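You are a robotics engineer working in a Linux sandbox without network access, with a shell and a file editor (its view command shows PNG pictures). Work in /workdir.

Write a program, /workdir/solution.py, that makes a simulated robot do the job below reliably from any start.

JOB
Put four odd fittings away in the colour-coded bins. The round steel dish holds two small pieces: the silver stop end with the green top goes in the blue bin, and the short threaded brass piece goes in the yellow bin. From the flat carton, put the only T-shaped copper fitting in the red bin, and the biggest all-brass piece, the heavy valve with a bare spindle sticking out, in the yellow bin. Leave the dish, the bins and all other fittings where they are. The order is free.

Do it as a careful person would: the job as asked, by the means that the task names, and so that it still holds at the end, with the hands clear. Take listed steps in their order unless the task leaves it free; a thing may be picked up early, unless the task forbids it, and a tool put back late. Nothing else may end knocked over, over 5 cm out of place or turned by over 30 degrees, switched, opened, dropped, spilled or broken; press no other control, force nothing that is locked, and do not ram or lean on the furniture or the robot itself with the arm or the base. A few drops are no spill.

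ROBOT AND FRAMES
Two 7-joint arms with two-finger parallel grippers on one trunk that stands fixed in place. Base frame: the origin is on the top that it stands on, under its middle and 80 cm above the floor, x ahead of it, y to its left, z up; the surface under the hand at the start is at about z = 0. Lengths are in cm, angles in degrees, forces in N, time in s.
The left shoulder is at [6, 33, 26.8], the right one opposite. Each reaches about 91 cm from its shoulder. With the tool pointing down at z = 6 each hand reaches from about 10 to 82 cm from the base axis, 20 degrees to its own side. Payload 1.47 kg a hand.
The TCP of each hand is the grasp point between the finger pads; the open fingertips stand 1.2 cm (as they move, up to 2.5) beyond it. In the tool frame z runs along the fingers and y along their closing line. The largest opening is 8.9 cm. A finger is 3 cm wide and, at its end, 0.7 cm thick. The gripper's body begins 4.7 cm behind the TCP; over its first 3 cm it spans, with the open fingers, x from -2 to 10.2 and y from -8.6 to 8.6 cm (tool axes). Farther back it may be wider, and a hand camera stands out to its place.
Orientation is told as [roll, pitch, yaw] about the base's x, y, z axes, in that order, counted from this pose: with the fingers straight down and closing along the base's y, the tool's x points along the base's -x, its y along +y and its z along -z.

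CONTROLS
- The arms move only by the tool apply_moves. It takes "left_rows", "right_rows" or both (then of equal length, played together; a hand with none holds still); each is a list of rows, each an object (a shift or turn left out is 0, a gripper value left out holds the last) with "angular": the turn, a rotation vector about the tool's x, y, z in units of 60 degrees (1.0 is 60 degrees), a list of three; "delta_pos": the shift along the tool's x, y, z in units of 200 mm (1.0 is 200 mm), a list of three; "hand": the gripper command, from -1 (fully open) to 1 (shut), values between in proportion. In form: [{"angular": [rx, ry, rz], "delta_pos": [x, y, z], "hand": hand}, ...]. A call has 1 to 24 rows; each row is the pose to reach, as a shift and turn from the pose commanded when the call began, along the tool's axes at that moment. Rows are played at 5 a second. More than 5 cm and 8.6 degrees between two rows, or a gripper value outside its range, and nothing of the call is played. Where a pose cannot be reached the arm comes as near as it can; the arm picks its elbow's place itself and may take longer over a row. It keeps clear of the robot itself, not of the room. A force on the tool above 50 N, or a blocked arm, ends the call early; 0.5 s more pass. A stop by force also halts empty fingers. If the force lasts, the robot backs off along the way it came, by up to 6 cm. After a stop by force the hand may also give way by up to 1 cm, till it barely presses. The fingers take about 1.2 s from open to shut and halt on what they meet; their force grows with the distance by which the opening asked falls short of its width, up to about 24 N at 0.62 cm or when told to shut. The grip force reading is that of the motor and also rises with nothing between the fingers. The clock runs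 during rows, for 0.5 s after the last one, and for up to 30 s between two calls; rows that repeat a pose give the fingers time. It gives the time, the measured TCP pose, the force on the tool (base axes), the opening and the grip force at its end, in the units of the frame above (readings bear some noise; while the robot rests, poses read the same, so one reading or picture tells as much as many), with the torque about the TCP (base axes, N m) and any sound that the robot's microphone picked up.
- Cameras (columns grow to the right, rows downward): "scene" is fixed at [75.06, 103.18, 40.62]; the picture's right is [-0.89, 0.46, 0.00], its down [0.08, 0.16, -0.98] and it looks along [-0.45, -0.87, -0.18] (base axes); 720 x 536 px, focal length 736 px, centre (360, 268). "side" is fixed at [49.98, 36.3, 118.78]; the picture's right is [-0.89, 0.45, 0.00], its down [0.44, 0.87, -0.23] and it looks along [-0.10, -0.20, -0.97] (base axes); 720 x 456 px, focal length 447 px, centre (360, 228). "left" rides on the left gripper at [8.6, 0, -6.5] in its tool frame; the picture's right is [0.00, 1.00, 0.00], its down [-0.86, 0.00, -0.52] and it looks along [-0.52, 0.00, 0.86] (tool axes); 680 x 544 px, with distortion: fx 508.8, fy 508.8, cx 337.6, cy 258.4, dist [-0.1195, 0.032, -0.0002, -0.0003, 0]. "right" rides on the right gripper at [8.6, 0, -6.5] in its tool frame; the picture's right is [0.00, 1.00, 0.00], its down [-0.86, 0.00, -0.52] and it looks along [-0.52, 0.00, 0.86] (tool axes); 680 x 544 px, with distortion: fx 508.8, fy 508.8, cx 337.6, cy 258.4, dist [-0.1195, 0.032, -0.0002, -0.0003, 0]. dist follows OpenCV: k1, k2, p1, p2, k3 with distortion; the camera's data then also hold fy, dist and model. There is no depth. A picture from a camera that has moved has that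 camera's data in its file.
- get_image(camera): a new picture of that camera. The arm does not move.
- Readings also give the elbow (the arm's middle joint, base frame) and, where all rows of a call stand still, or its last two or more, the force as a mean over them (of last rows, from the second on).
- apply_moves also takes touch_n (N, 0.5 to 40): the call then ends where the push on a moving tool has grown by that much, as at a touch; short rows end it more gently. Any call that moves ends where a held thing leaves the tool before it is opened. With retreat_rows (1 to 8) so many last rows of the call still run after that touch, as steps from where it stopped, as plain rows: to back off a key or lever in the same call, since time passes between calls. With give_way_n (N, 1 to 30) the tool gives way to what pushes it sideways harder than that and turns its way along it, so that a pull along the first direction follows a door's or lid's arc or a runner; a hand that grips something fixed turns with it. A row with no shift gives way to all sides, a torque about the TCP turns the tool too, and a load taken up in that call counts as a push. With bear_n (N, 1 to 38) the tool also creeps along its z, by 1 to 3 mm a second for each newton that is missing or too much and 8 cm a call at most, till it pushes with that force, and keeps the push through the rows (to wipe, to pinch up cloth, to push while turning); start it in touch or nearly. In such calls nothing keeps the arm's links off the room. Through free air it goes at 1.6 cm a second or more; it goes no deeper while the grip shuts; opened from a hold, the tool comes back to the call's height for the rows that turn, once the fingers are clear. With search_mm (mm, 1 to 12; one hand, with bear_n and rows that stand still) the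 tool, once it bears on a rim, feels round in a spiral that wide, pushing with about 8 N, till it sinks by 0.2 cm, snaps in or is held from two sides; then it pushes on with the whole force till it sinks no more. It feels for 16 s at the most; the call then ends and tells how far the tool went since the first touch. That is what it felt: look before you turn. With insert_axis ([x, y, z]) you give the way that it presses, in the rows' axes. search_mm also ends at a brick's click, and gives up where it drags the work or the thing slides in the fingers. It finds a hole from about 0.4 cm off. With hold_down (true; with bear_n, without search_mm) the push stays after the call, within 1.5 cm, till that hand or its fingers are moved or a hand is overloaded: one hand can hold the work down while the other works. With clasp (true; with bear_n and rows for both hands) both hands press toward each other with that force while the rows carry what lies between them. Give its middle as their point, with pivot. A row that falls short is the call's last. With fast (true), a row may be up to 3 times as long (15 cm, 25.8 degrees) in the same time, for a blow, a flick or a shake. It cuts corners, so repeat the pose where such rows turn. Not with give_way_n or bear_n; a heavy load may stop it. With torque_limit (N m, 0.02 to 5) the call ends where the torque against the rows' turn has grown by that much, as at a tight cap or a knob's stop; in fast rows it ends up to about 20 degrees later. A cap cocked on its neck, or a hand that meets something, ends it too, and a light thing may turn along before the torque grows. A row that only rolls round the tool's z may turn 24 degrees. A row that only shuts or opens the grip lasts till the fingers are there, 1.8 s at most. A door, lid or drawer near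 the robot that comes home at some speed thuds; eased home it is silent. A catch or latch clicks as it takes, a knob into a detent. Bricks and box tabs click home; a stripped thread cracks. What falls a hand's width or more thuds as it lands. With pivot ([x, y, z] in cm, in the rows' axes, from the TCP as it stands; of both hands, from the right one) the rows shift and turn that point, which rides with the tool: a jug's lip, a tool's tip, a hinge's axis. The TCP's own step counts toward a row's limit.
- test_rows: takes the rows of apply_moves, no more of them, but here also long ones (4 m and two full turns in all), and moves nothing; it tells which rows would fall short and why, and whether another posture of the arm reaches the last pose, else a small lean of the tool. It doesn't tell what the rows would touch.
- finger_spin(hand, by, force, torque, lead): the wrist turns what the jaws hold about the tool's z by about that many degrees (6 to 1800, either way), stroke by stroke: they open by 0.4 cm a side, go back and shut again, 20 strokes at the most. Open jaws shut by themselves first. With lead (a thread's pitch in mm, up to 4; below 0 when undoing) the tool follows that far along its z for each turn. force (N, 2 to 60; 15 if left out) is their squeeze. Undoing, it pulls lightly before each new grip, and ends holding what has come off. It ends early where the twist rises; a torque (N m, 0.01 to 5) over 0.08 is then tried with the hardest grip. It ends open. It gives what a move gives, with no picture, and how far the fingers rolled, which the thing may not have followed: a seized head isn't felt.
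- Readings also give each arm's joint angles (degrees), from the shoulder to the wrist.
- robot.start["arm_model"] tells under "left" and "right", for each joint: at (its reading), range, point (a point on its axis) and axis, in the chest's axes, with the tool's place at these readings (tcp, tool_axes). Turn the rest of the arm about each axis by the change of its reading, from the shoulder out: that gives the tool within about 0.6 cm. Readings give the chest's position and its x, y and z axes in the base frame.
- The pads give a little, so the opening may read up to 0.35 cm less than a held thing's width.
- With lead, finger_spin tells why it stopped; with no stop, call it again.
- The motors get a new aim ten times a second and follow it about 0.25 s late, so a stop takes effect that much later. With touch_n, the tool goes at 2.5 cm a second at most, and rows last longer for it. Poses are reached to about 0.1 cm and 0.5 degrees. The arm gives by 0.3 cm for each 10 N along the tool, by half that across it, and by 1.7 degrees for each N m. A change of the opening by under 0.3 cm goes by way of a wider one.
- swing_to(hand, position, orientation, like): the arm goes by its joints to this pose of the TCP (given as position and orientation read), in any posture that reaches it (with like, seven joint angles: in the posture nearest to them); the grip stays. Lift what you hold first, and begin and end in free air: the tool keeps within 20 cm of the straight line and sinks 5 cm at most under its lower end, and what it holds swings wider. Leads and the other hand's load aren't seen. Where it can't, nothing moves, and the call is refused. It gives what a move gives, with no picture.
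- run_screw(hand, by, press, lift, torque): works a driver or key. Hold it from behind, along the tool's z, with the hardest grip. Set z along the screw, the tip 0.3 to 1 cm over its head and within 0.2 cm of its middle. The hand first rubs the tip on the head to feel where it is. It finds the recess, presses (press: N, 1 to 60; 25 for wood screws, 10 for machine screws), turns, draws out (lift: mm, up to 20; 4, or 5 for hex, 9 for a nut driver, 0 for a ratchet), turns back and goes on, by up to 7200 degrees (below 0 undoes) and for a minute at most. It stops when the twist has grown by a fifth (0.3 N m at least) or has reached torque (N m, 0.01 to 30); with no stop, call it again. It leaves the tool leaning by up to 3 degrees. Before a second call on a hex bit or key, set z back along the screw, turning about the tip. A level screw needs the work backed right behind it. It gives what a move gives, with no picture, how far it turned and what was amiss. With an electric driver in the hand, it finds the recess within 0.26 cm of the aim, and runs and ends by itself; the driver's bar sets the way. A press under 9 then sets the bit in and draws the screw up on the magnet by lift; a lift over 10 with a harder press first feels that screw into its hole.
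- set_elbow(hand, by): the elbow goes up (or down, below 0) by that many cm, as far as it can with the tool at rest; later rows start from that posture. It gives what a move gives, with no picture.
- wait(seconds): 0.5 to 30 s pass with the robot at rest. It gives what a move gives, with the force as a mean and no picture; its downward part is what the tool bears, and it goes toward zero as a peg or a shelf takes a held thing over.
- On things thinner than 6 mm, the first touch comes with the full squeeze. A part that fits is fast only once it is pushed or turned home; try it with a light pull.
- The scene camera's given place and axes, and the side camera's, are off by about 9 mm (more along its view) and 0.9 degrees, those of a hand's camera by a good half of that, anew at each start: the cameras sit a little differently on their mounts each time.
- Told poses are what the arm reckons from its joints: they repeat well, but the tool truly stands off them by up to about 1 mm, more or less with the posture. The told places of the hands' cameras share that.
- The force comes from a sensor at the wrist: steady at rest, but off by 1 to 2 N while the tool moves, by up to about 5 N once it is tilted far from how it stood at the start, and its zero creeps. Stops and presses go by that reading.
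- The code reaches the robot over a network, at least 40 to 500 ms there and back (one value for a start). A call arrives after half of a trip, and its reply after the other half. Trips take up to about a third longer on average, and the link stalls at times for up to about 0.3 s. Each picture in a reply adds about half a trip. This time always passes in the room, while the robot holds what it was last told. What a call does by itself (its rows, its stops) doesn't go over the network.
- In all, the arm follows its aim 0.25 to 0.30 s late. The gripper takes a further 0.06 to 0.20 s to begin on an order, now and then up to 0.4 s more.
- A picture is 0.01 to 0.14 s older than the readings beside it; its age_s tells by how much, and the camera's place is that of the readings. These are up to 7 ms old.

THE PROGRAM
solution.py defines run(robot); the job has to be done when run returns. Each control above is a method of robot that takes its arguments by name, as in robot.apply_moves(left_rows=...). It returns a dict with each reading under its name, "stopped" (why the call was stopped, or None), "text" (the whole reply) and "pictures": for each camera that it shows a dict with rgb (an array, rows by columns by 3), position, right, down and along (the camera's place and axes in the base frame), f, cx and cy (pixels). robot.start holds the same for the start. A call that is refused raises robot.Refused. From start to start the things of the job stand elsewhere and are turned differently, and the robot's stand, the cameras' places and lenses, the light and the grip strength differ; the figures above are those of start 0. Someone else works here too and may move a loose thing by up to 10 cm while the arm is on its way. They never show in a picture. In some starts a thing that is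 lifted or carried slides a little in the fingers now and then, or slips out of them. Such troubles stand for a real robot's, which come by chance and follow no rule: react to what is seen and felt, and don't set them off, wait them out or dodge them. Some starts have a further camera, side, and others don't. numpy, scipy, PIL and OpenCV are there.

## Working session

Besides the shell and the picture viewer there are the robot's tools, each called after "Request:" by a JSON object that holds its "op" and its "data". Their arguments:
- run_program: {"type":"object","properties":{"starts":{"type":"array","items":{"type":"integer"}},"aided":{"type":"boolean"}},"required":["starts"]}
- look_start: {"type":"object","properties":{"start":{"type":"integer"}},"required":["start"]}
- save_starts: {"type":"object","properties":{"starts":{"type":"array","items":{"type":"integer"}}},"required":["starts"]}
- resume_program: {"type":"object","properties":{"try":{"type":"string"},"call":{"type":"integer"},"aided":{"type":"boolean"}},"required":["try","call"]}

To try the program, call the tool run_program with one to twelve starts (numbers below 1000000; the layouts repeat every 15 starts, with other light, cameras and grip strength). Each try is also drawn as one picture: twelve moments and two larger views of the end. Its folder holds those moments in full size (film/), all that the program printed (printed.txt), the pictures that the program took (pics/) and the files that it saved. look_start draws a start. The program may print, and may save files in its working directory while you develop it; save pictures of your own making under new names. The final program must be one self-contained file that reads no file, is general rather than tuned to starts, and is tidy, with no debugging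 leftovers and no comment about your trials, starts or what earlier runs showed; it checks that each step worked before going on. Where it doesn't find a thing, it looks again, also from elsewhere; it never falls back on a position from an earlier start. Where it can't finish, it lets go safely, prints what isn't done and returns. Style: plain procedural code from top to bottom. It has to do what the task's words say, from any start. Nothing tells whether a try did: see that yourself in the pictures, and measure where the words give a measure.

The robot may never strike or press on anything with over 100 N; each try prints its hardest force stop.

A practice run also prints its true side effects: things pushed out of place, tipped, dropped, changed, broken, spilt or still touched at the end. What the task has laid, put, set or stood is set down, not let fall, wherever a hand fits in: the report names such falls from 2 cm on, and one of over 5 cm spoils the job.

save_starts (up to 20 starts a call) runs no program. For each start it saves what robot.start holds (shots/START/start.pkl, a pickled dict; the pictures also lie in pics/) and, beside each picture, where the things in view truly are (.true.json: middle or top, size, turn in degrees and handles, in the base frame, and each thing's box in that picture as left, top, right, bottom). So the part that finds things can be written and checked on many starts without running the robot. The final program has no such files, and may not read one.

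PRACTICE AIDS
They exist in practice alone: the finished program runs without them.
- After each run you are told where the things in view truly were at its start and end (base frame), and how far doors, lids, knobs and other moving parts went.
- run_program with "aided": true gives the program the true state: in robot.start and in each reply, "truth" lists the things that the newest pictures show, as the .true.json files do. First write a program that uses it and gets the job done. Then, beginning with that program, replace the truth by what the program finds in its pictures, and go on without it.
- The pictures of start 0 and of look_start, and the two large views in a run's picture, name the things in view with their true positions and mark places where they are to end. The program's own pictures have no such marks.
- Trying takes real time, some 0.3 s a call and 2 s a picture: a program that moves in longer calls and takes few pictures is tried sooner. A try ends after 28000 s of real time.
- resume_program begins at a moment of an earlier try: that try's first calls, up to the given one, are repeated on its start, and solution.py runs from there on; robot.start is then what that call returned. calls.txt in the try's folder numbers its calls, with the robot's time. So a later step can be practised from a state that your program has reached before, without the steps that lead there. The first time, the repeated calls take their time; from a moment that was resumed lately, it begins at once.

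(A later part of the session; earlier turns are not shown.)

View /workdir/dev/m_side0.png

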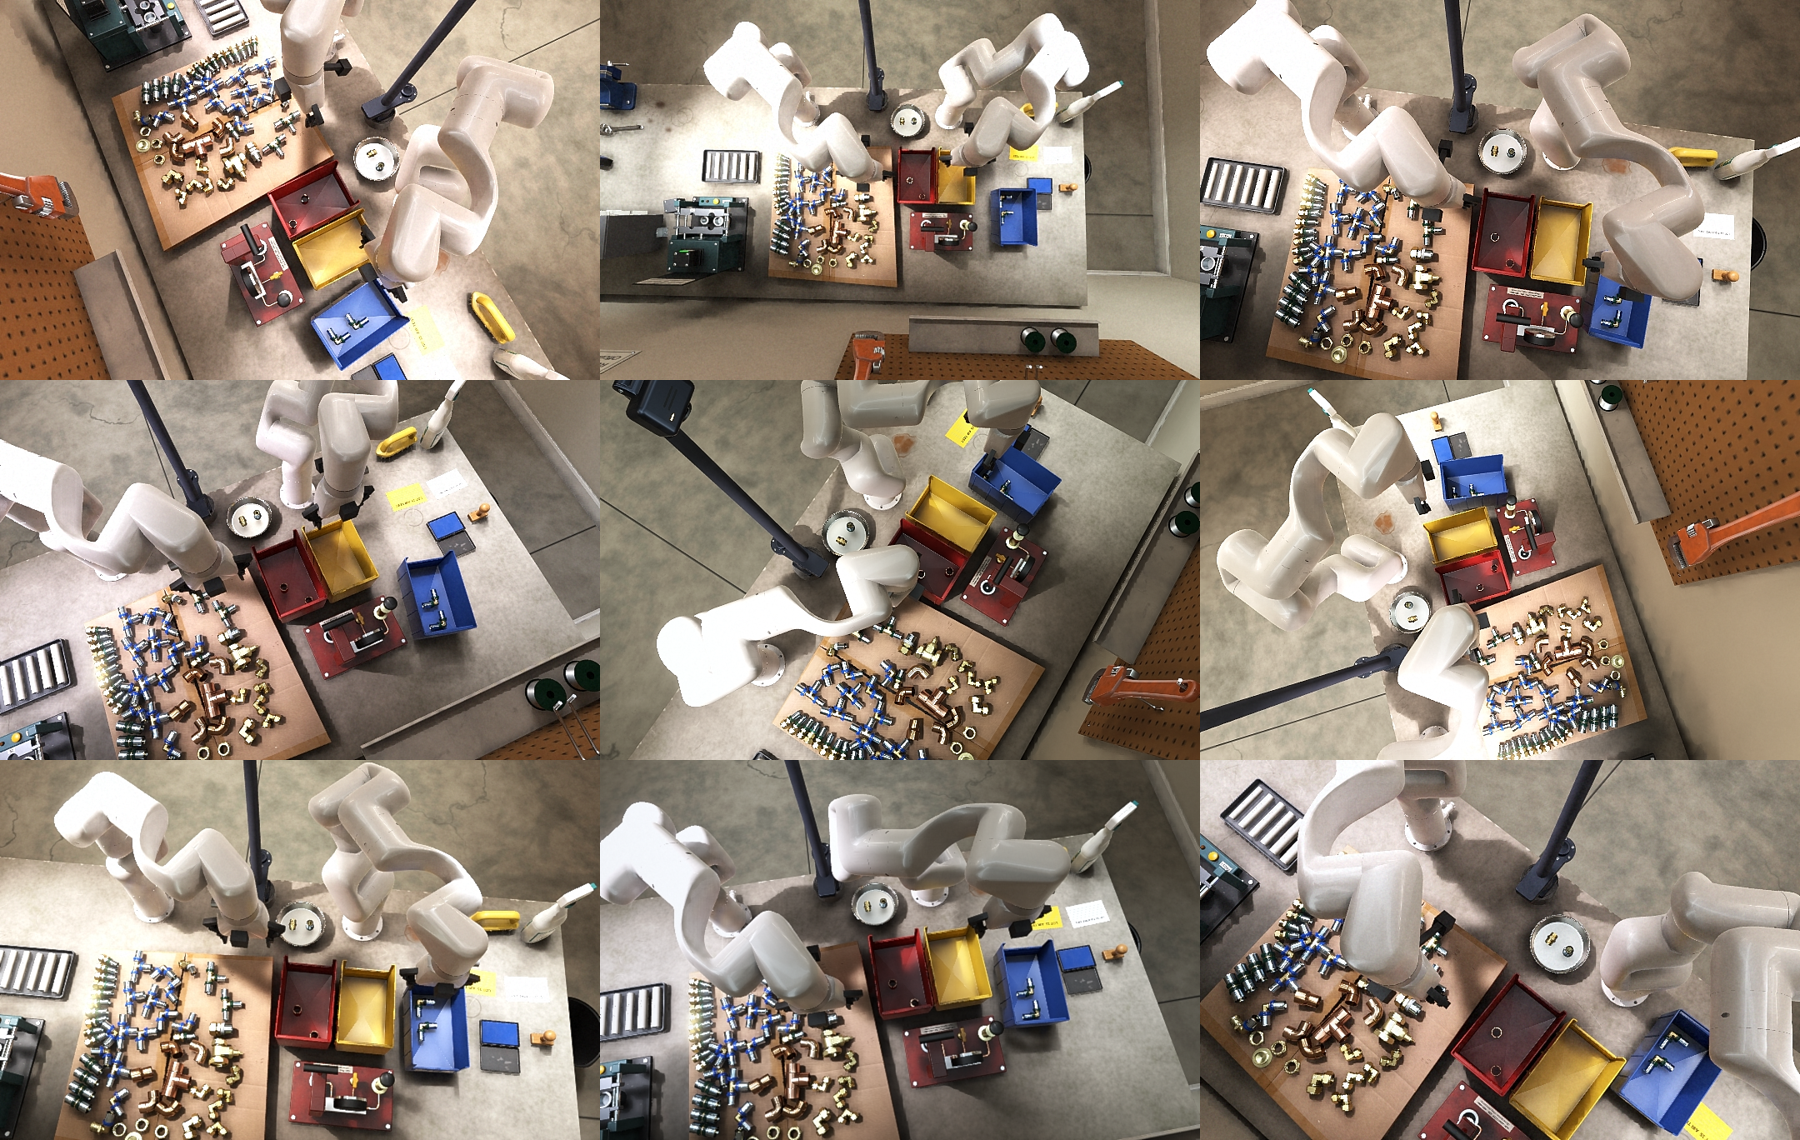

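View /workdir/dev/m_right0.png

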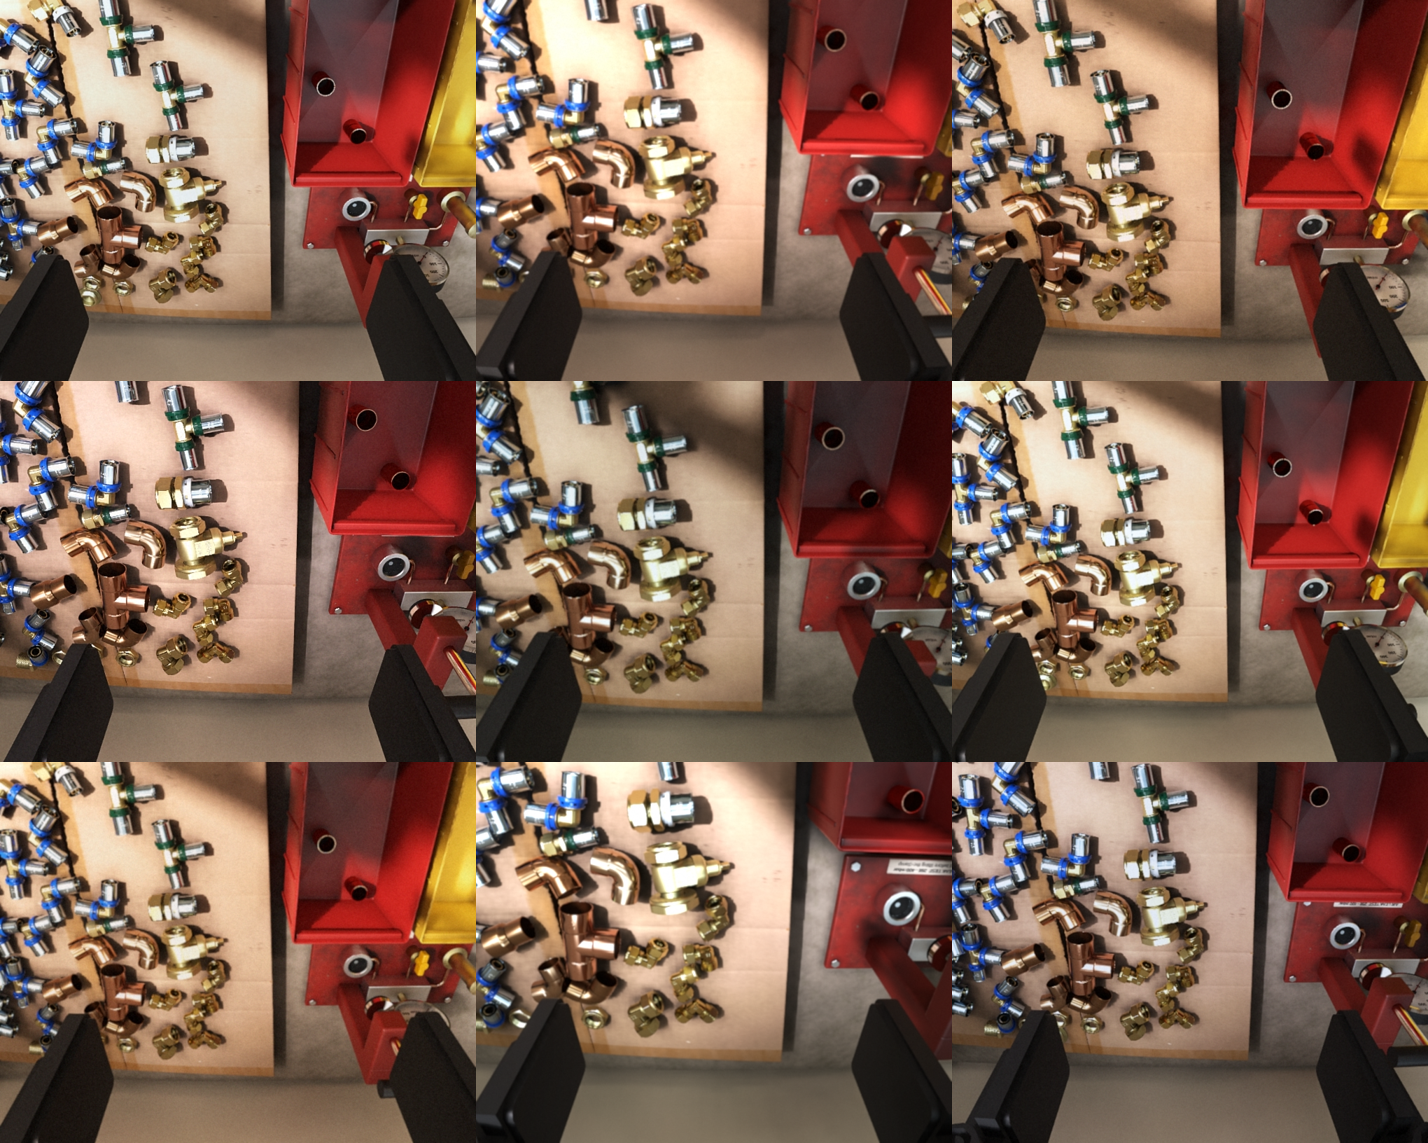

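```bash
cd /workdir; cat > dev/lib0.py <<'EOF'
import pickle, time
import numpy as np
from scipy.spatial.transform import Rotation as Rot
R0 = np.diag([-1., 1., -1.])
S = {}
def rot(yaw=0, pitch=0, roll=0):
    # pitch and roll about the yawed axes
    return Rot.from_euler('xyz', [roll, pitch, yaw], degrees=True).as_matrix() @ R0
def pose(hand):
    r = S['r']
    return np.array(r[hand + '_position']), Rot.from_euler('xyz', r[hand + '_orientation'], degrees=True).as_matrix() @ R0
def rows_to(hand, p, R, step=4.5, astep=8.0, grip=None):
    p0, Ra = pose(hand)
    d = Ra.T @ (np.array(p, float) - p0)
    w = Rot.from_matrix(Ra.T @ R).as_rotvec(degrees=True)
    n = max(1, int(np.ceil(max(np.linalg.norm(d) / step, np.linalg.norm(w) / astep))))
    rows = []
    for k in range(1, n + 1):
        row = {'delta_pos': list(d * k / n / 20), 'angular': list(w * k / n / 60)}
        if grip is not None: row['hand'] = grip
        rows.append(row)
    return rows
def move(robot, hand, p, R, step=4.5, grip=None, **kw):
    while True:
        rows = rows_to(hand, p, R, step, grip=grip)
        t=time.time()
        r = robot.apply_moves(**{hand + '_rows': rows[:24]}, **kw)
        S['r'] = r
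        print('move', hand, np.round(p,1), '->', r[hand + '_position'], r[hand + '_orientation'], r[hand + '_joint angles'], 'w', r[hand+'_gripper_width'], 'F', r[hand+'_wrist_force'], 'stop', r['stopped'], 'pics', list(r.get('pictures', {})), 't', r['t'], round(time.time()-t,1))
        if len(rows) <= 24 or r['stopped']: return r
def snap(robot, cam, name):
    r = robot.get_image(camera=cam)
    pickle.dump(r, open(name + '.pkl', 'wb'))
    return r
EOF
cat dev/lib0.py > solution.py; cat >> solution.py <<'EOF'
def run(robot):
    S['r'] = robot.start
    print([a for a in dir(robot) if not a.startswith('_')])
    r = move(robot, 'right', [62, -12, 22], rot(0, 25))
    print(r['text']); print(list(r))
    r = snap(robot, 'right', 'a0'); print(r['text']); print(list(r))
    move(robot, 'right', [62, -14, 14], rot(0, 30)); snap(robot, 'right', 'a1')
    move(robot, 'right', [53, -3, 16], rot(0, 30)); snap(robot, 'right', 'a2')
    move(robot, 'right', [40, -20, 35], rot(0, 0))
    move(robot, 'left', [35, 34, 30], rot(0, 0))
    for yaw in (-90, -60, -30, 0, 30, 90, -135, 180):
        r = robot.test_rows(left_rows=rows_to('left', [9.5, 14, 20], rot(yaw), 30, 60))
        print(yaw, r['text'])
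    move(robot, 'left', [22, 12, 30], rot(-60, 0)); snap(robot, 'left', 'a3'); snap(robot, 'scene', 'a3s');  snap(robot, 'side', 'a3d')
EOF
```

```text
(no output)
```

Request:
{"op": "run_program", "data": {"starts": [0], "aided": true}}

```text
start 0: the program ran to its end; ended at 17 s after 20 calls; force stops 0; side effects: none; picture: runs/002_start0/film.png
truly, at the start (base frame, cm): press stop end middle [9.5, 16.8, 3.1], turned -90.0 degrees; parts bin middle [39.3, 54.6, 6.3], turned -84.0 degrees; brass nipple middle [9.5, 11.5, 2.5], turned -90.0 degrees; parts bin middle [35.0, 34.5, 6.3], turned -90.0 degrees; copper tee middle [59.6, -14.6, 6.3], turned 84.0 degrees; parts bin middle [35.0, 18.0, 6.3], turned -90.0 degrees; gate valve middle [51.1, -3.0, 6.5], turned 96.0 degrees; pump plunger middle [55.5, 40.0, 15.7], slid to -0.0 (shut 0.0, open 4.0); test clamp middle [56.0, 23.0, 22.5], slid to 0.01 (shut 0.0, open 4.3); small green press elbow middle [39.1, 55.4, 1.6], turned -84.0 degrees; gauge needle middle [60.7, 31.7, 11.4], turned to -0.0 degrees (shut 0.0, open 275.0); green-collared reducing tee middle [37.2, -3.4, 5.7], turned 99.0 degrees; bleed tap middle [55.0, 33.0, 5.0], turned to 0.0 degrees (shut 0.0, open 90.0); green-collared press tee middle [29.8, -9.0, 5.7], turned 94.0 degrees; large press adaptor middle [44.5, -4.8, 6.3], turned 4.0 degrees; small green press elbow middle [46.0, 56.7, 1.6], turned -84.0 degrees
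truly, at the end (base frame, cm): press stop end middle [9.5, 16.8, 3.1], turned -90.0 degrees; parts bin middle [39.3, 54.6, 6.3], turned -84.0 degrees; brass nipple middle [9.5, 11.5, 2.5], turned -90.0 degrees; parts bin middle [35.0, 34.5, 6.3], turned -90.0 degrees; copper tee middle [59.6, -14.6, 6.3], turned 84.0 degrees; parts bin middle [35.0, 18.0, 6.3], turned -90.0 degrees; gate valve middle [51.1, -3.0, 6.5], turned 96.0 degrees; press elbow middle [43.2, -20.8, 5.8], turned 97.0 degrees; press elbow middle [34.6, -20.2, 5.9], turned 136.0 degrees; press elbow middle [43.6, -15.5, 5.8], turned 170.0 degrees; narrow-branch press tee middle [38.5, -25.0, 5.7], turned 80.0 degrees; small compression nut middle [48.0, -17.0, 5.8], turned 10.0 degrees; press adaptor middle [47.6, -14.7, 5.6], turned 10.0 degrees; press elbow middle [48.9, -25.5, 5.8], turned 104.0 degrees; copper elbow middle [51.3, -17.8, 6.3], turned -68.0 degrees; press elbow middle [30.2, -24.2, 5.9], turned -40.0 degrees
truly, parts that move: pump plunger slides from 0 (shut) to 40 (open) mm: -0 at the start, -0 to -0 on the way, -0 at the end; test clamp slides from 0 (shut) to 43 (open) mm: 0.1 at the start, 0.1 to 0.1 on the way, 0.1 at the end; gauge needle turns from 0 (shut) to 275 (open) degrees: -0 at the start, -0 to -0 on the way, -0 at the end; bleed tap turns from 0 (shut) to 90 (open) degrees: 0 at the start, 0 to 0 on the way, 0 at the end; side nut turns from 0 (shut) to 360 (open) degrees: 0 at the start, 0 to 0 on the way, -0 at the end; union nut turns from 0 (shut) to 360 (open) degrees: -2.5 at the start, -2.5 to -2.5 on the way, -2.5 at the end; valve spindle turns from 0 (shut) to 1440 (open) degrees: 0 at the start, 0 to 0 on the way, 0 at the end
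axes: [[1.0, 0.0, 0.0], [0.0, 1.0, 0.0], [0.0, 0.0, 1.0]]
['stopped', 'text', 't', 'left_position', 'left_orientation', 'left_wrist_force', 'left_moment', 'left_gripper_width', 'left_gripper_force', 'left_joint angles', 'left_elbow', 'right_position', 'right_orientation', 'right_wrist_force', 'right_moment', 'right_gripper_width', 'right_gripper_force', 'right_joint angles', 'right_elbow', 'right hand out of reach, approached as far as the arm can', "right joints allow a turn about the tool's z of", 'chest position', 'chest axes', 'truth', 'pictures']
taken
['stopped', 'text', 'taken', 'truth', 'pictures']
move right [ 62 -14  14] -> [61.55, -13.48, 16.03] [0.2, 28.4, -0.2] [15.9, 67.8, -1.2, 21.7, 9.7, 117.8, -162.2] w 8.9 F [-0.2, 0.2, 0.0] stop None pics [] t 5.9 1.7
move right [53 -3 16] -> [52.99, -2.98, 15.96] [-0.2, 30.0, -0.1] [24.7, 46.0, 3.3, 61.1, 11.1, 99.8, -153.1] w 8.9 F [-0.1, 0.0, 0.0] stop None pics [] t 8.5 1.5
move right [ 40 -20  35] -> [40.01, -20.2, 34.91] [0.1, 0.1, 0.0] [20.7, -22.1, -0.1, 118.8, 0.0, 83.3, -159.4] w 8.9 F [-0.2, -0.3, 0.2] stop None pics [] t 10.9 1.7
move left [35 34 30] -> [34.96, 34.03, 29.98] [0.1, 0.0, 0.1] [-46.6, -46.1, 31.0, 136.9, 21.8, 85.1, 154.2] w 8.9 F [0.0, -0.2, 0.0] stop None pics [] t 12.2 1.1
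-90 every row is in reach
-60 left hand would fall short: row 2 (row 2: the arm would meet the robot's body; short by 10.5 cm and 19.0 degrees; another posture of the arm reaches the last pose)
-30 left hand would fall short: row 2 (row 2: the arm would meet the robot's body; short by 12.7 cm and 12.0 degrees; another posture of the arm reaches the last pose)
0 left hand would fall short: row 2 (row 2: the arm would meet the robot's body; short by 16.8 cm and 0.0 degrees; another posture of the arm reaches the last pose)
30 left hand would fall short: row 2 (row 2: the arm would meet the robot's body; short by 14.8 cm and 13.0 degrees; another posture of the arm reaches the last pose)
90 left hand would fall short: row 1, 2 (row 1: the arm would meet the robot's body; short by 3.6 cm and 9.0 degrees; another posture of the arm reaches the last pose)
-135 every row is in reach
180 left hand would fall short: row 2, 3 (row 2: the arm would meet the robot's body; short by 10.8 cm and 57.0 degrees; another posture of the arm reaches the last pose)
move left [22 12 30] -> [21.95, 12.03, 30.02] [0.1, -0.2, -60.3] [-11.2, -62.5, 37.4, 138.4, 33.0, 96.8, 132.5] w 8.9 F [-0.1, 0.0, 0.0] stop None pics [] t 16.2 1.8
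```

```bash
cd /workdir; ls -R runs/002_start0; head -c 3000 runs/002_start0/printed.txt; cat runs/002_start0/calls.txt
```

```text
runs/002_start0:
a0.pkl
a1.pkl
a2.pkl
a3.pkl
a3d.pkl
a3s.pkl
calls.txt
film
film.png
pics
printed.txt
solution.py

runs/002_start0/film:
00_0s.png
01_0s.png
02_6s.png
03_6s.png
04_11s.png
05_11s.png
06_16s.png
07_16s.png
08_17s.png
09_17s.png
10_17s.png
11_17s.png

runs/002_start0/pics:
000_left.json
000_left.png
000_right.json
000_right.png
000_scene.json
000_scene.png
000_side.json
000_side.png
002_right.json
002_right.png
005_right.json
005_right.png
007_right.json
007_right.png
021_left.json
021_left.png
022_scene.json
022_scene.png
023_side.json
023_side.png
['Refused', 'start']
move right [ 62 -12  22] -> [60.71, -11.52, 22.72] [0.0, 23.8, 0.1] [18.1, 63.6, -1.6, 17.3, 9.7, 121.6, -159.5] w 8.9 F [0.0, 0.3, 0.1] stop None pics [] t 3.5 3.1
t: 3.5
left_position: [32.66, 41.81, 35.9]
left_orientation: [0.0, -0.1, 0.1]
left_wrist_force: [-0.2, 0.1, 0.0]
left_moment: [-0.02, -0.04, 0.0]
left_gripper_width: 8.9
left_gripper_force: 0.0
left_joint angles: [-51.1, -41.8, 20.6, 128.0, 13.7, 91.7, 145.2]
left_elbow: [-2.5, 19.5, 51.91]
right_position: [60.71, -11.52, 22.72]
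right_orientation: [0.0, 23.8, 0.1]
right_wrist_force: [0.0, 0.3, 0.1]
right_moment: [-0.06, -0.03, 0.02]
right_gripper_width: 8.9
right_gripper_force: 0.1
right_joint angles: [18.1, 63.6, -1.6, 17.3, 9.7, 121.6, -159.5]
right_elbow: [33.2, -24.19, 35.1]
right hand out of reach, approached as far as the arm can: row 9 (row 9: the arm is stretched; short by 1.6 cm and 1.0 degrees)
right joints allow a turn about the tool's z of: [340.0, -20.0]
chest position: [0.01, 0.01, 26.8]
chest axes: [[1.0, 0.0, 0.0], [0.0, 1.0, 0.0], [0.0, 0.0, 1.0]]
['stopped', 'text', 't', 'left_position', 'left_orientation', 'left_wrist_force', 'left_moment', 'left_gripper_width', 'left_gripper_force', 'left_joint angles', 'left_elbow', 'right_position', 'right_orientation', 'right_wrist_force', 'right_moment', 'right_gripper_width', 'right_gripper_force', 'right_joint angles', 'right_elbow', 'right hand out of reach, approached as far as the arm can', "right joints allow a turn about the tool's z of", 'chest position', 'chest axes', 'truth', 'pictures']
taken
['stopped', 'text', 'taken', 'truth', 'pictures']
move right [ 62 -14  14] -> [61.55, -13.48, 16.03] [0.2, 28.4, -0.2] [15.9, 67.8, -1.2, 21.7, 9.7, 117.8, -162.2] w 8.9 F [-0.2, 0.2, 0.0] stop None pics [] t 5.9 1.7
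move right [53 -3 16] -> [52.99, -2.98, 15.96] [-0.2, 30.0, -0.1] [24.7, 46.0, 3.3, 61.1, 11.1, 99.8, -153.1] w 8.9 F [-0.1, 0.0, 0.0] stop None pics [] t 8.5 1.5
move right [ 40 -20  35] -> [40.01, -20.2, 34.91] [0.1, 0.1, 0.0] [20.7, -22.1, -0.1, 118.8, 0.0, 83.3, -159.4] w 8.9 F [-0.2, -0.3, 0.2] stop None pics [] t 10.9 1.7
move left [35 34 30] -> [34.96, 34.03, 29.98] [0.1, 0.0, 0.1] [-46.6, -46.1, 31.0, 136.9, 21.8, 85.1, 154.2] w 8.9 F [0.0, -0.2, 0.0] stop None pics [] t 12.2 1.1
-90 every row is in reach
-60 left hand would fall short: row 2 (row 2: the arm would meet the robot's body; short by 10.5 cm and 19.0 degrees; another posture of the arm reaches the last pose)
-30 left hand would fall short: row 2 (row 2: the arm would meet the robot's body; short by 12.7 cm and 12.0 degrees; another posture of the arm reaches the last pose)
0 left hand would fall short: row 2 (row 2: the arm would meet the robot's body; short by 16.8 cm and 0.0 degrees; another posture of the arm reaches the last pose)
30 left hand would fall short: row 2 (row 2: the arm would meet the robot's body; short by 14.8 cm and 13.0 degrees; another posture of the arm reaches the last pose)
90 left hand would fall sho1 3.5 s apply_moves
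2 3.7 s get_image
3 5.9 s apply_moves
4 6.1 s get_image
5 8.5 s apply_moves
6 8.7 s get_image
7 10.9 s apply_moves
8 12.2 s apply_moves
9 12.4 s test_rows
10 12.6 s test_rows
11 12.8 s test_rows
12 13.0 s test_rows
13 13.2 s test_rows
14 13.4 s test_rows
15 13.6 s test_rows
16 13.8 s test_rows
17 16.2 s apply_moves
18 16.4 s get_image
19 16.7 s get_image
20 17.0 s get_image
```

```bash
cd /workdir; python3 -c "
from PIL import Image
P='runs/002_start0/pics/'
ims=[Image.open(P+n+'.png') for n in ['005_right','007_right','021_left','022_scene']]
im=Image.new('RGB',(1400,1088))
for k,i in enumerate(ims): im.paste(i,((k%2)*680,(k//2)*544))
im.save('dev/v.png')
"
```

```text
(no output)
```

View /workdir/dev/v.png

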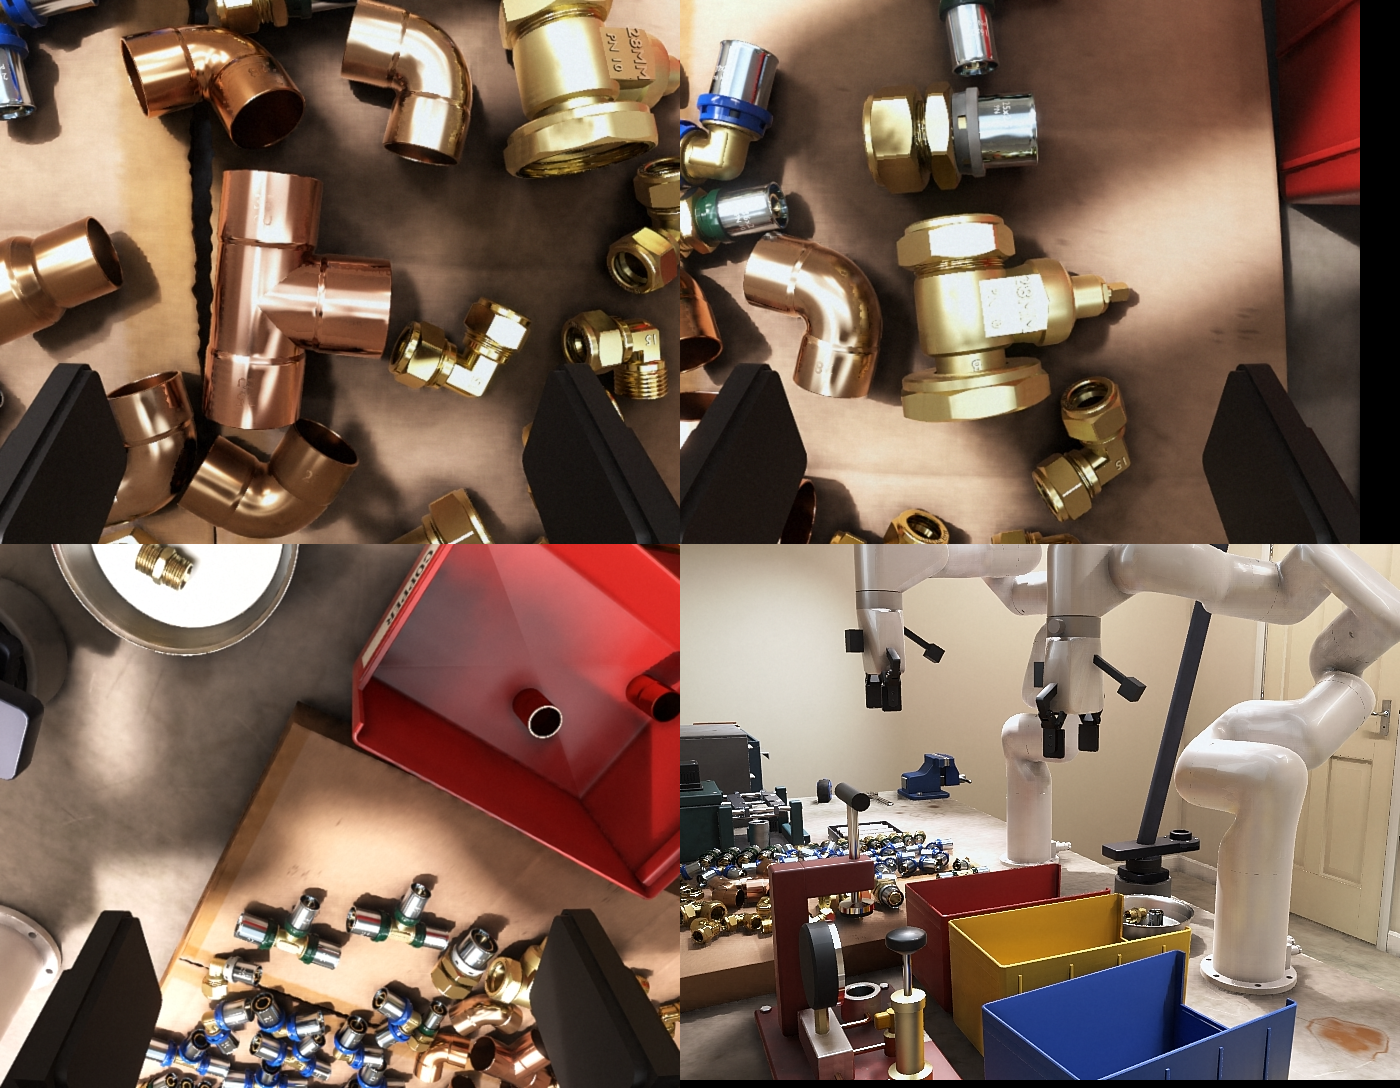

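```bash
cd /workdir; python3 -c "
import pickle
seen=set()
for n in ['a0','a1','a2','a3','a3s','a3d']:
    r=pickle.load(open(f'runs/002_start0/{n}.pkl','rb'))
    T=r['truth']
    for t in (T if isinstance(T,list) else T['things']):
        k=(t['name'],tuple(t['centre']))
        if k in seen: continue
        seen.add(k); t=dict(t); t.pop('box',None); print(n,*t.values())
print(type(T)); print({k:v for k,v in r['pictures']['side'].items() if k!='rgb'})
"
```

```text
a0 press stop end [9.5, 16.8, 3.1] [2.6, 2.6, 3.3] -90.0 0 [1.4, 4.7]
a0 parts bin [39.3, 54.6, 6.3] [15.0, 23.5, 12.5] -84.0 0 [0.0, 12.5] [[27.9, 53.3, 6.5]]
a0 brass nipple [9.5, 11.5, 2.5] [2.5, 2.2, 3.0] -90.0 90 [1.4, 3.6]
a0 parts bin [35.0, 34.5, 6.3] [15.0, 23.5, 12.5] -90.0 0 [0.0, 12.5] [[23.6, 34.5, 6.5]]
a0 copper tee [59.6, -14.6, 6.3] [6.5, 3.7, 8.9] 84.0 90 [4.5, 8.2]
a0 parts bin [35.0, 18.0, 6.3] [15.0, 23.5, 12.5] -90.0 0 [0.0, 12.5] [[23.6, 18.0, 6.5]]
a0 gate valve [51.1, -3.0, 6.5] [7.6, 4.1, 5.6] 96.0 96 [3.3, 9.8]
a0 side nut [61.8, -10.1, 5.7] turns [-0.44, -0.9, 0.0] [62.9, -7.8, 5.7] 0.0 [0.0, 360.0]
a0 compression elbow [61.8, -8.2, 5.7] [3.6, 1.9, 3.6] -116.0 90 [4.7, 6.6]
a0 small compression nut [60.7, -6.7, 5.7] [2.7, 2.3, 1.4] -116.0 90 [4.5, 6.8]
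a0 copper elbow [66.8, -15.8, 6.0] [5.2, 3.0, 5.2] -122.0 90 [4.5, 7.5]
a0 union nut [53.7, -4.3, 7.2] turns [-0.99, -0.13, -0.11] [51.1, -4.6, 6.9] -2.5 [0.0, 360.0]
a0 medium compression nut [69.2, -8.0, 6.1] [3.7, 3.2, 1.6] 30.0 90 [4.5, 7.7]
a0 small compression nut [61.6, -2.9, 5.7] [2.7, 2.3, 1.4] 6.0 84 [4.5, 6.9]
a0 compression elbow [65.9, -3.7, 5.7] [3.6, 1.9, 3.6] 114.0 90 [4.7, 6.6]
a0 copper elbow [51.3, -10.3, 6.0] [5.2, 3.0, 5.2] -104.0 90 [4.5, 7.5]
a1 copper elbow [65.7, -21.1, 6.0] [5.2, 3.0, 5.2] -164.0 90 [4.5, 7.5]
a1 large compression elbow [70.9, -9.2, 6.1] [4.4, 2.6, 4.4] 30.0 90 [4.8, 7.4]
a2 large compression nut [48.7, -4.9, 6.7] [4.4, 3.8, 1.5] 96.0 96 [4.2, 9.1]
a2 side nut [54.9, 0.3, 6.0] turns [-0.89, -0.35, 0.29] [57.2, 1.1, 5.2] -0.0 [0.0, 360.0]
a2 small compression nut [58.3, -1.0, 5.9] [2.7, 2.3, 1.4] -158.0 73 [4.3, 7.6]
a2 valve spindle [50.6, 1.2, 5.4] turns [-0.1, 0.96, -0.25] [51.1, -4.6, 6.9] 0.0 [0.0, 1440.0]
a2 compression elbow [56.8, 0.2, 5.7] [3.6, 1.9, 3.6] -158.0 73 [3.8, 7.6]
a2 large press adaptor [44.5, -4.8, 6.3] [4.2, 3.6, 5.5] 4.0 90 [4.5, 8.1]
a3 press elbow [43.2, -20.8, 5.8] [5.9, 2.8, 5.9] 97.0 96 [3.8, 7.8]
a3 press elbow [34.6, -20.2, 5.9] [5.9, 2.8, 5.9] 136.0 90 [4.5, 7.3]
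a3 press elbow [43.6, -15.5, 5.8] [5.9, 2.8, 5.9] 170.0 95 [4.0, 7.7]
a3 narrow-branch press tee [38.5, -25.0, 5.7] [5.9, 2.8, 9.4] 80.0 87 [4.0, 7.5]
a3 small compression nut [48.0, -17.0, 5.8] [2.7, 2.4, 1.4] 10.0 86 [4.4, 7.2]
a3 press adaptor [47.6, -14.7, 5.6] [2.7, 2.5, 5.1] 10.0 86 [4.1, 7.2]
a3 press elbow [48.9, -25.5, 5.8] [5.9, 2.8, 5.9] 104.0 96 [3.8, 7.8]
a3 copper elbow [51.3, -17.8, 6.3] [5.2, 3.0, 5.2] -68.0 68 [3.1, 9.5]
a3 press elbow [30.2, -24.2, 5.9] [5.9, 2.8, 5.9] -40.0 90 [4.5, 7.3]
<class 'list'>
{'position': array([ 49.98,  36.3 , 118.78]), 'right': array([-0.8931,  0.4499,  0.    ]), 'down': array([ 0.4381,  0.8695, -0.2282]), 'along': array([-0.1027, -0.2038, -0.9736]), 'f': 446.9, 'cx': 360.0, 'cy': 228.0, 'age_s': 0.04}
```

View /workdir/runs/002_start0/film.png

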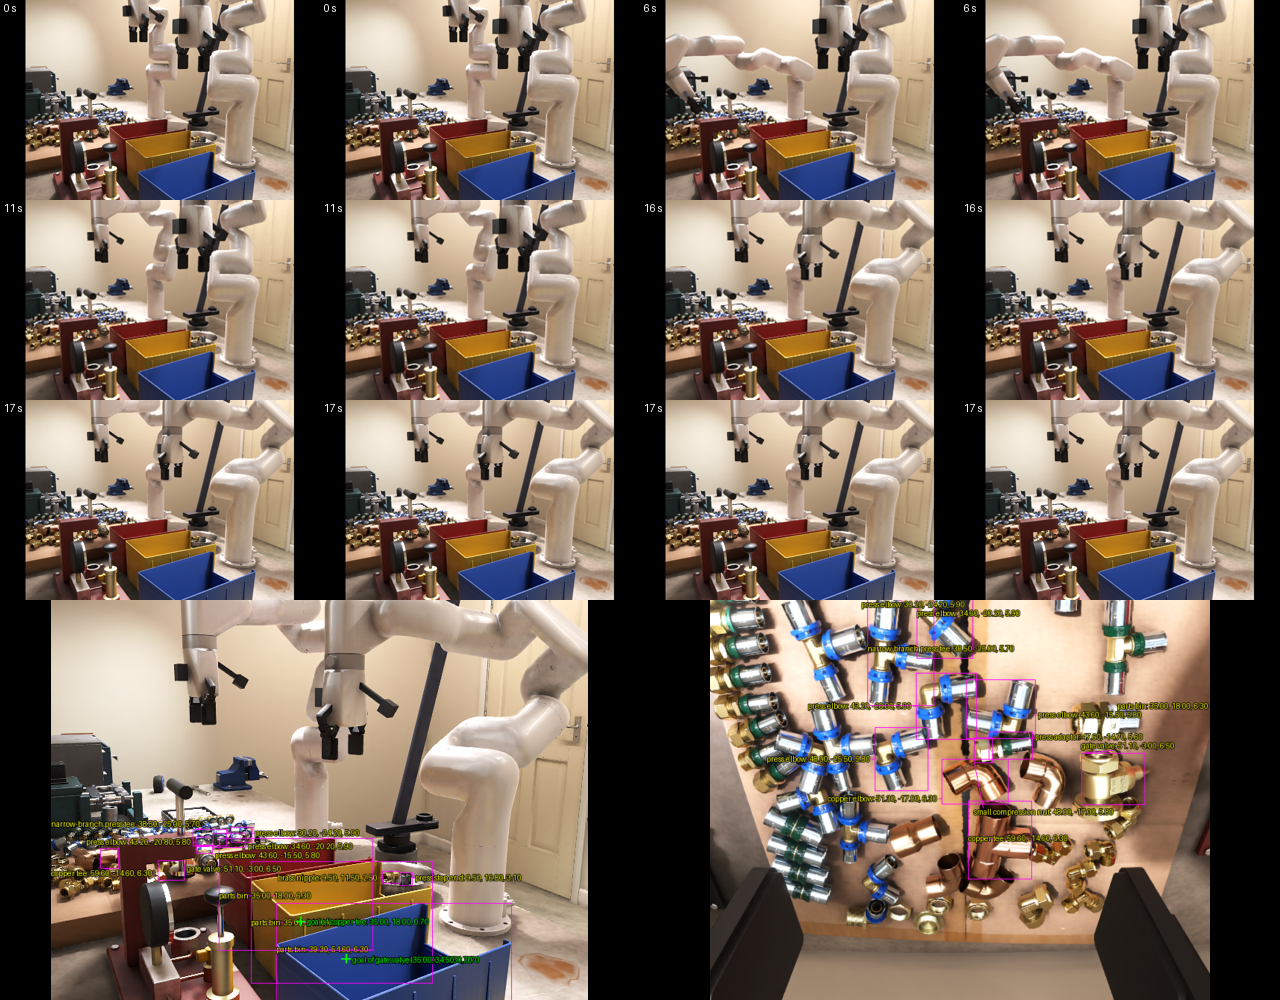

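```bash
cd /workdir; cat >> dev/lib0.py <<'EOF'
def grip(robot, hand, width):
    g = float(np.clip(1 - 2 * width / 8.9, -1, 1))
    r = robot.apply_moves(**{hand + '_rows': [{'hand': g}] * 2})
    S['r'] = r
    print('grip', hand, width, '->', r[hand + '_gripper_width'], r[hand + '_gripper_force'], r['stopped'], r['t'])
    return r
EOF
cat dev/lib0.py > solution.py; cat >> solution.py <<'EOF'
def run(robot):
    S['r'] = robot.start
    move(robot, 'right', [35, -20, 35], rot(0, 0))
    move(robot, 'left', [55, 64, 30], rot(62.7, 0))
    for w in (8.9, 6, 4.5, 3, 0):
        grip(robot, 'left', w); snap(robot, 'scene', f'g{w}')
    move(robot, 'left', [55, 64, 30], rot(-27.3, 0)); snap(robot, 'scene', f'gs0')
    grip(robot, 'left', 8.9); snap(robot, 'scene', f'gs9')
    move(robot, 'left', [42, 55, 25], rot(0, 30)); snap(robot, 'left', 'blue')
    move(robot, 'left', [38, 34, 25], rot(0, 30)); snap(robot, 'left', 'yellow')
    move(robot, 'left', [38, 18, 25], rot(0, 30)); snap(robot, 'left', 'red')
    move(robot, 'left', [25, 12, 25], rot(-90, 0))
    move(robot, 'left', [12, 13, 20], rot(-135, 0)); snap(robot, 'left', 'dish0')
    move(robot, 'left', [9.5, 14, 12], rot(-135, 0)); snap(robot, 'left', 'dish1')
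    move(robot, 'left', [9.5, 14, 12], rot(-180, 0)); snap(robot, 'left', 'dish2')
    move(robot, 'left', [9.5, 11.5, 10], rot(-90, 0)); snap(robot, 'left', 'dish3')
EOF
```

```text
(no output)
```

Request:
{"op": "run_program", "data": {"starts": [0], "aided": true}}

```text
start 0: the program ran to its end; ended at 40 s after 31 calls; force stops 0; side effects: none; picture: runs/003_start0/film.png
truly, at the start (base frame, cm): press stop end middle [9.5, 16.8, 3.1], turned -90.0 degrees; parts bin middle [39.3, 54.6, 6.3], turned -84.0 degrees; brass nipple middle [9.5, 11.5, 2.5], turned -90.0 degrees; parts bin middle [35.0, 34.5, 6.3], turned -90.0 degrees; copper tee middle [59.6, -14.6, 6.3], turned 84.0 degrees; parts bin middle [35.0, 18.0, 6.3], turned -90.0 degrees; gate valve middle [51.1, -3.0, 6.5], turned 96.0 degrees; pump plunger middle [55.5, 40.0, 15.7], slid to -0.0 (shut 0.0, open 4.0); test clamp middle [56.0, 23.0, 22.5], slid to 0.01 (shut 0.0, open 4.3); small green press elbow middle [39.1, 55.4, 1.6], turned -84.0 degrees; gauge needle middle [60.7, 31.7, 11.4], turned to -0.0 degrees (shut 0.0, open 275.0); green-collared reducing tee middle [37.2, -3.4, 5.7], turned 99.0 degrees; bleed tap middle [55.0, 33.0, 5.0], turned to 0.0 degrees (shut 0.0, open 90.0); green-collared press tee middle [29.8, -9.0, 5.7], turned 94.0 degrees; large press adaptor middle [44.5, -4.8, 6.3], turned 4.0 degrees; small green press elbow middle [46.0, 56.7, 1.6], turned -84.0 degrees
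truly, at the end (base frame, cm): press stop end middle [9.5, 16.8, 3.1], turned -90.0 degrees; parts bin middle [39.3, 54.6, 6.3], turned -84.0 degrees; brass nipple middle [9.5, 11.5, 2.5], turned -90.0 degrees; parts bin middle [35.0, 34.5, 6.3], turned -90.0 degrees; copper tee middle [59.6, -14.6, 6.3], turned 84.0 degrees; parts bin middle [35.0, 18.0, 6.3], turned -90.0 degrees; gate valve middle [51.1, -3.0, 6.5], turned 96.0 degrees; steel parts dish middle [9.5, 14.0, 2.1], turned -90.0 degrees; short copper coupler middle [36.5, 15.5, 2.3], turned -90.0 degrees; press elbow middle [34.6, -20.2, 5.9], turned 136.0 degrees; press elbow middle [30.2, -24.2, 5.9], turned -40.0 degrees; narrow-branch press tee middle [38.5, -25.0, 5.7], turned 80.0 degrees; green-collared press tee middle [29.8, -9.0, 5.7], turned 94.0 degrees; press elbow middle [43.2, -20.8, 5.8], turned 97.0 degrees; small compression nut middle [26.7, -19.3, 6.0], turned 32.0 degrees; press adaptor elbow middle [27.4, -17.2, 5.9], turned 32.0 degrees
truly, parts that move: pump plunger slides from 0 (shut) to 40 (open) mm: -0 at the start, -0 to -0 on the way, -0 at the end; test clamp slides from 0 (shut) to 43 (open) mm: 0.1 at the start, 0.1 to 0.1 on the way, 0.1 at the end; gauge needle turns from 0 (shut) to 275 (open) degrees: -0 at the start, -0 to -0 on the way, -0 at the end; bleed tap turns from 0 (shut) to 90 (open) degrees: 0 at the start, 0 to 0 on the way, 0 at the end; valve spindle turns from 0 (shut) to 1440 (open) degrees: 0 at the start, 0 to 0 on the way, 0 at the end
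move right [ 35 -20  35] -> [34.93, -20.01, 35.02] [0.1, 0.0, 0.0] [38.5, -31.7, -10.3, 125.4, -5.3, 85.8, -149.9] w 8.9 F [0.0, 0.0, 0.0] stop None pics [] t 2.1 1.3
move left [55 64 30] -> [54.99, 64.1, 30.06] [0.1, -0.2, 62.7] [-168.2, -71.3, 67.5, 72.5, 77.3, 115.9, 175.3] w 8.9 F [-0.3, 0.0, 0.8] stop None pics [] t 4.8 1.3
grip left 8.9 -> 8.9 0.1 None 5.9
grip left 6 -> 6.02 0.1 None 7.7
grip left 4.5 -> 4.48 0.1 None 9.5
grip left 3 -> 3.01 0.1 None 11.3
grip left 0 -> 0.0 19.7 None 13.3
move left [55 64 30] -> [54.99, 64.01, 29.95] [-0.2, 0.0, -27.3] [-166.8, -67.0, 73.1, 72.4, 71.7, 112.1, 86.4] w 0.0 F [-0.3, 0.0, -0.3] stop None pics [] t 16.7 2.5
grip left 8.9 -> 8.83 0.0 None 19.3
move left [42 55 25] -> [42.02, 54.98, 24.99] [0.2, 29.8, 0.2] [-150.3, -84.7, 64.8, 92.4, 50.3, 123.5, 98.5] w 8.83 F [0.0, -0.2, -0.3] stop None pics [] t 21.5 1.0
move left [38 34 25] -> [37.91, 34.02, 25.06] [0.3, 30.2, 0.1] [-121.2, -94.8, 55.4, 108.6, 46.9, 138.5, 105.1] w 8.83 F [0.2, -0.2, 0.3] stop None pics [] t 23.5 1.2
move left [38 18 25] -> [37.97, 18.08, 25.04] [-0.2, 30.2, -0.3] [-108.5, -95.7, 51.6, 101.1, 57.8, 152.5, 127.1] w 8.83 F [-0.2, 0.2, -0.3] stop None pics [] t 25.3 0.9
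move left [25 12 25] -> [25.04, 11.94, 24.98] [0.4, 0.0, -89.8] [-26.8, -71.0, 47.7, 142.4, 44.8, 97.1, 90.4] w 8.83 F [0.4, -0.3, 0.1] stop None pics [] t 29.4 2.7
move left [12 13 20] -> [12.0, 13.0, 20.0] [-0.1, -0.1, -135.1] [18.0, -76.7, 40.0, 160.3, 38.8, 92.2, 75.5] w 8.83 F [-0.1, -0.2, -0.2] stop None pics [] t 31.7 1.5
move left [ 9.5 14.  12. ] -> [9.57, 14.0, 12.09] [-0.1, 0.1, -134.8] [49.3, -65.3, 35.8, 175.1, 34.5, 69.4, 97.6] w 8.83 F [-0.3, 0.1, -0.3] stop None pics [] t 33.6 1.3
move left [ 9.5 14.  12. ] -> [9.46, 13.97, 11.93] [0.1, 0.0, 179.8] [58.1, -61.4, 26.8, 176.3, 26.0, 64.6, 59.7] w 8.83 F [0.0, -0.3, -0.2] stop None pics [] t 35.8 1.2
move left [ 9.5 11.5 10. ] -> [9.47, 11.5, 10.01] [-0.1, 0.0, -89.9] [45.0, -54.9, 44.3, 172.9, 41.3, 60.2, 140.8] w 8.83 F [-0.4, -0.1, 0.0] stop None pics [] t 39.2 2.3
```

```bash
cd /workdir; cat > dev/cam.py <<'EOF'
import numpy as np, pickle, cv2
def proj(p, X):
    X = np.asarray(X, float) - p['position']
    x, y, z = X @ p['right'], X @ p['down'], X @ p['along']
    x, y = x / z, y / z
    d = p.get('dist')
    if d is not None:
        r2 = x * x + y * y
        k = 1 + d[0] * r2 + d[1] * r2 * r2 + d[4] * r2 ** 3
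        x, y = x * k + 2 * d[2] * x * y + d[3] * (r2 + 2 * x * x), y * k + d[2] * (r2 + 2 * y * y) + 2 * d[3] * x * y
    return np.stack([p['f'] * x + p['cx'], p.get('fy', p['f']) * y + p['cy']], -1)
def warp(p, o, a, b, ar, br, res):
    A, B = np.meshgrid(np.arange(*ar, res), np.arange(*br, res))
    X = np.array(o) + A[..., None] * np.array(a) + B[..., None] * np.array(b)
    uv = proj(p, X).astype(np.float32)
    return cv2.remap(np.ascontiguousarray(p['rgb']), uv[..., 0], uv[..., 1], cv2.INTER_LINEAR)
def grid(im, ar, br, res, every=2, col=(0,255,0)):
    im = im.copy(); ov = im.copy()
    for a in range(int(np.ceil(ar[0])), int(ar[1]) + 1):
        if a % every: continue
        u = int(round((a - ar[0]) / res)); cv2.line(ov, (u, 0), (u, im.shape[0]), col, 1); cv2.putText(im, str(a), (u + 1, 10), 0, 0.35, (255, 0, 255)); cv2.putText(ov, str(a), (u + 1, 10), 0, 0.35, (255, 0, 255))
    for b in range(int(np.ceil(br[0])), int(br[1]) + 1):
        if b % every: continue
        v = int(round((b - br[0]) / res)); cv2.line(ov, (0, v), (im.shape[1], v), col, 1); cv2.putText(im, str(b), (0, v - 1), 0, 0.35, (255, 0, 255)); cv2.putText(ov, str(b), (0, v - 1), 0, 0.35, (255, 0, 255))
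    return cv2.addWeighted(im, 0.7, ov, 0.3, 0)
def load(path):
    r = pickle.load(open(path, 'rb')); return list(r['pictures'].values())[0]
def save(name, im):
    cv2.imwrite(name, np.ascontiguousarray(im[..., ::-1]))
def tile(ims, n):
    h = max(i.shape[0] for i in ims); w = max(i.shape[1] for i in ims)
    out = np.zeros((h * ((len(ims) + n - 1) // n), w * n, 3), np.uint8)
    for k, i in enumerate(ims): out[(k // n) * h:(k // n) * h + i.shape[0], (k % n) * w:(k % n) * w + i.shape[1]] = i
    return out
EOF
python3 -c "
import sys; sys.path.insert(0,'dev')
from cam import *
ims=[]
for n in ['g8.9','g6','g4.5','g3','g0','gs0']:
    p=load(f'runs/003_start0/{n}.pkl')
    ar,br=(-11,13),(-20,4)
    ims.append(grid(warp(p,[55,64,30],[-.8886,.4586,0],[0,0,-1],ar,br,0.05),ar,br,0.05))
save('dev/v.png',tile(ims,3))
save('dev/v2.png',tile([load(f'runs/003_start0/{n}.pkl')['rgb'] for n in ['blue','yellow','red','dish0','dish2','dish3']],3))
"
```

```text
(no output)
```

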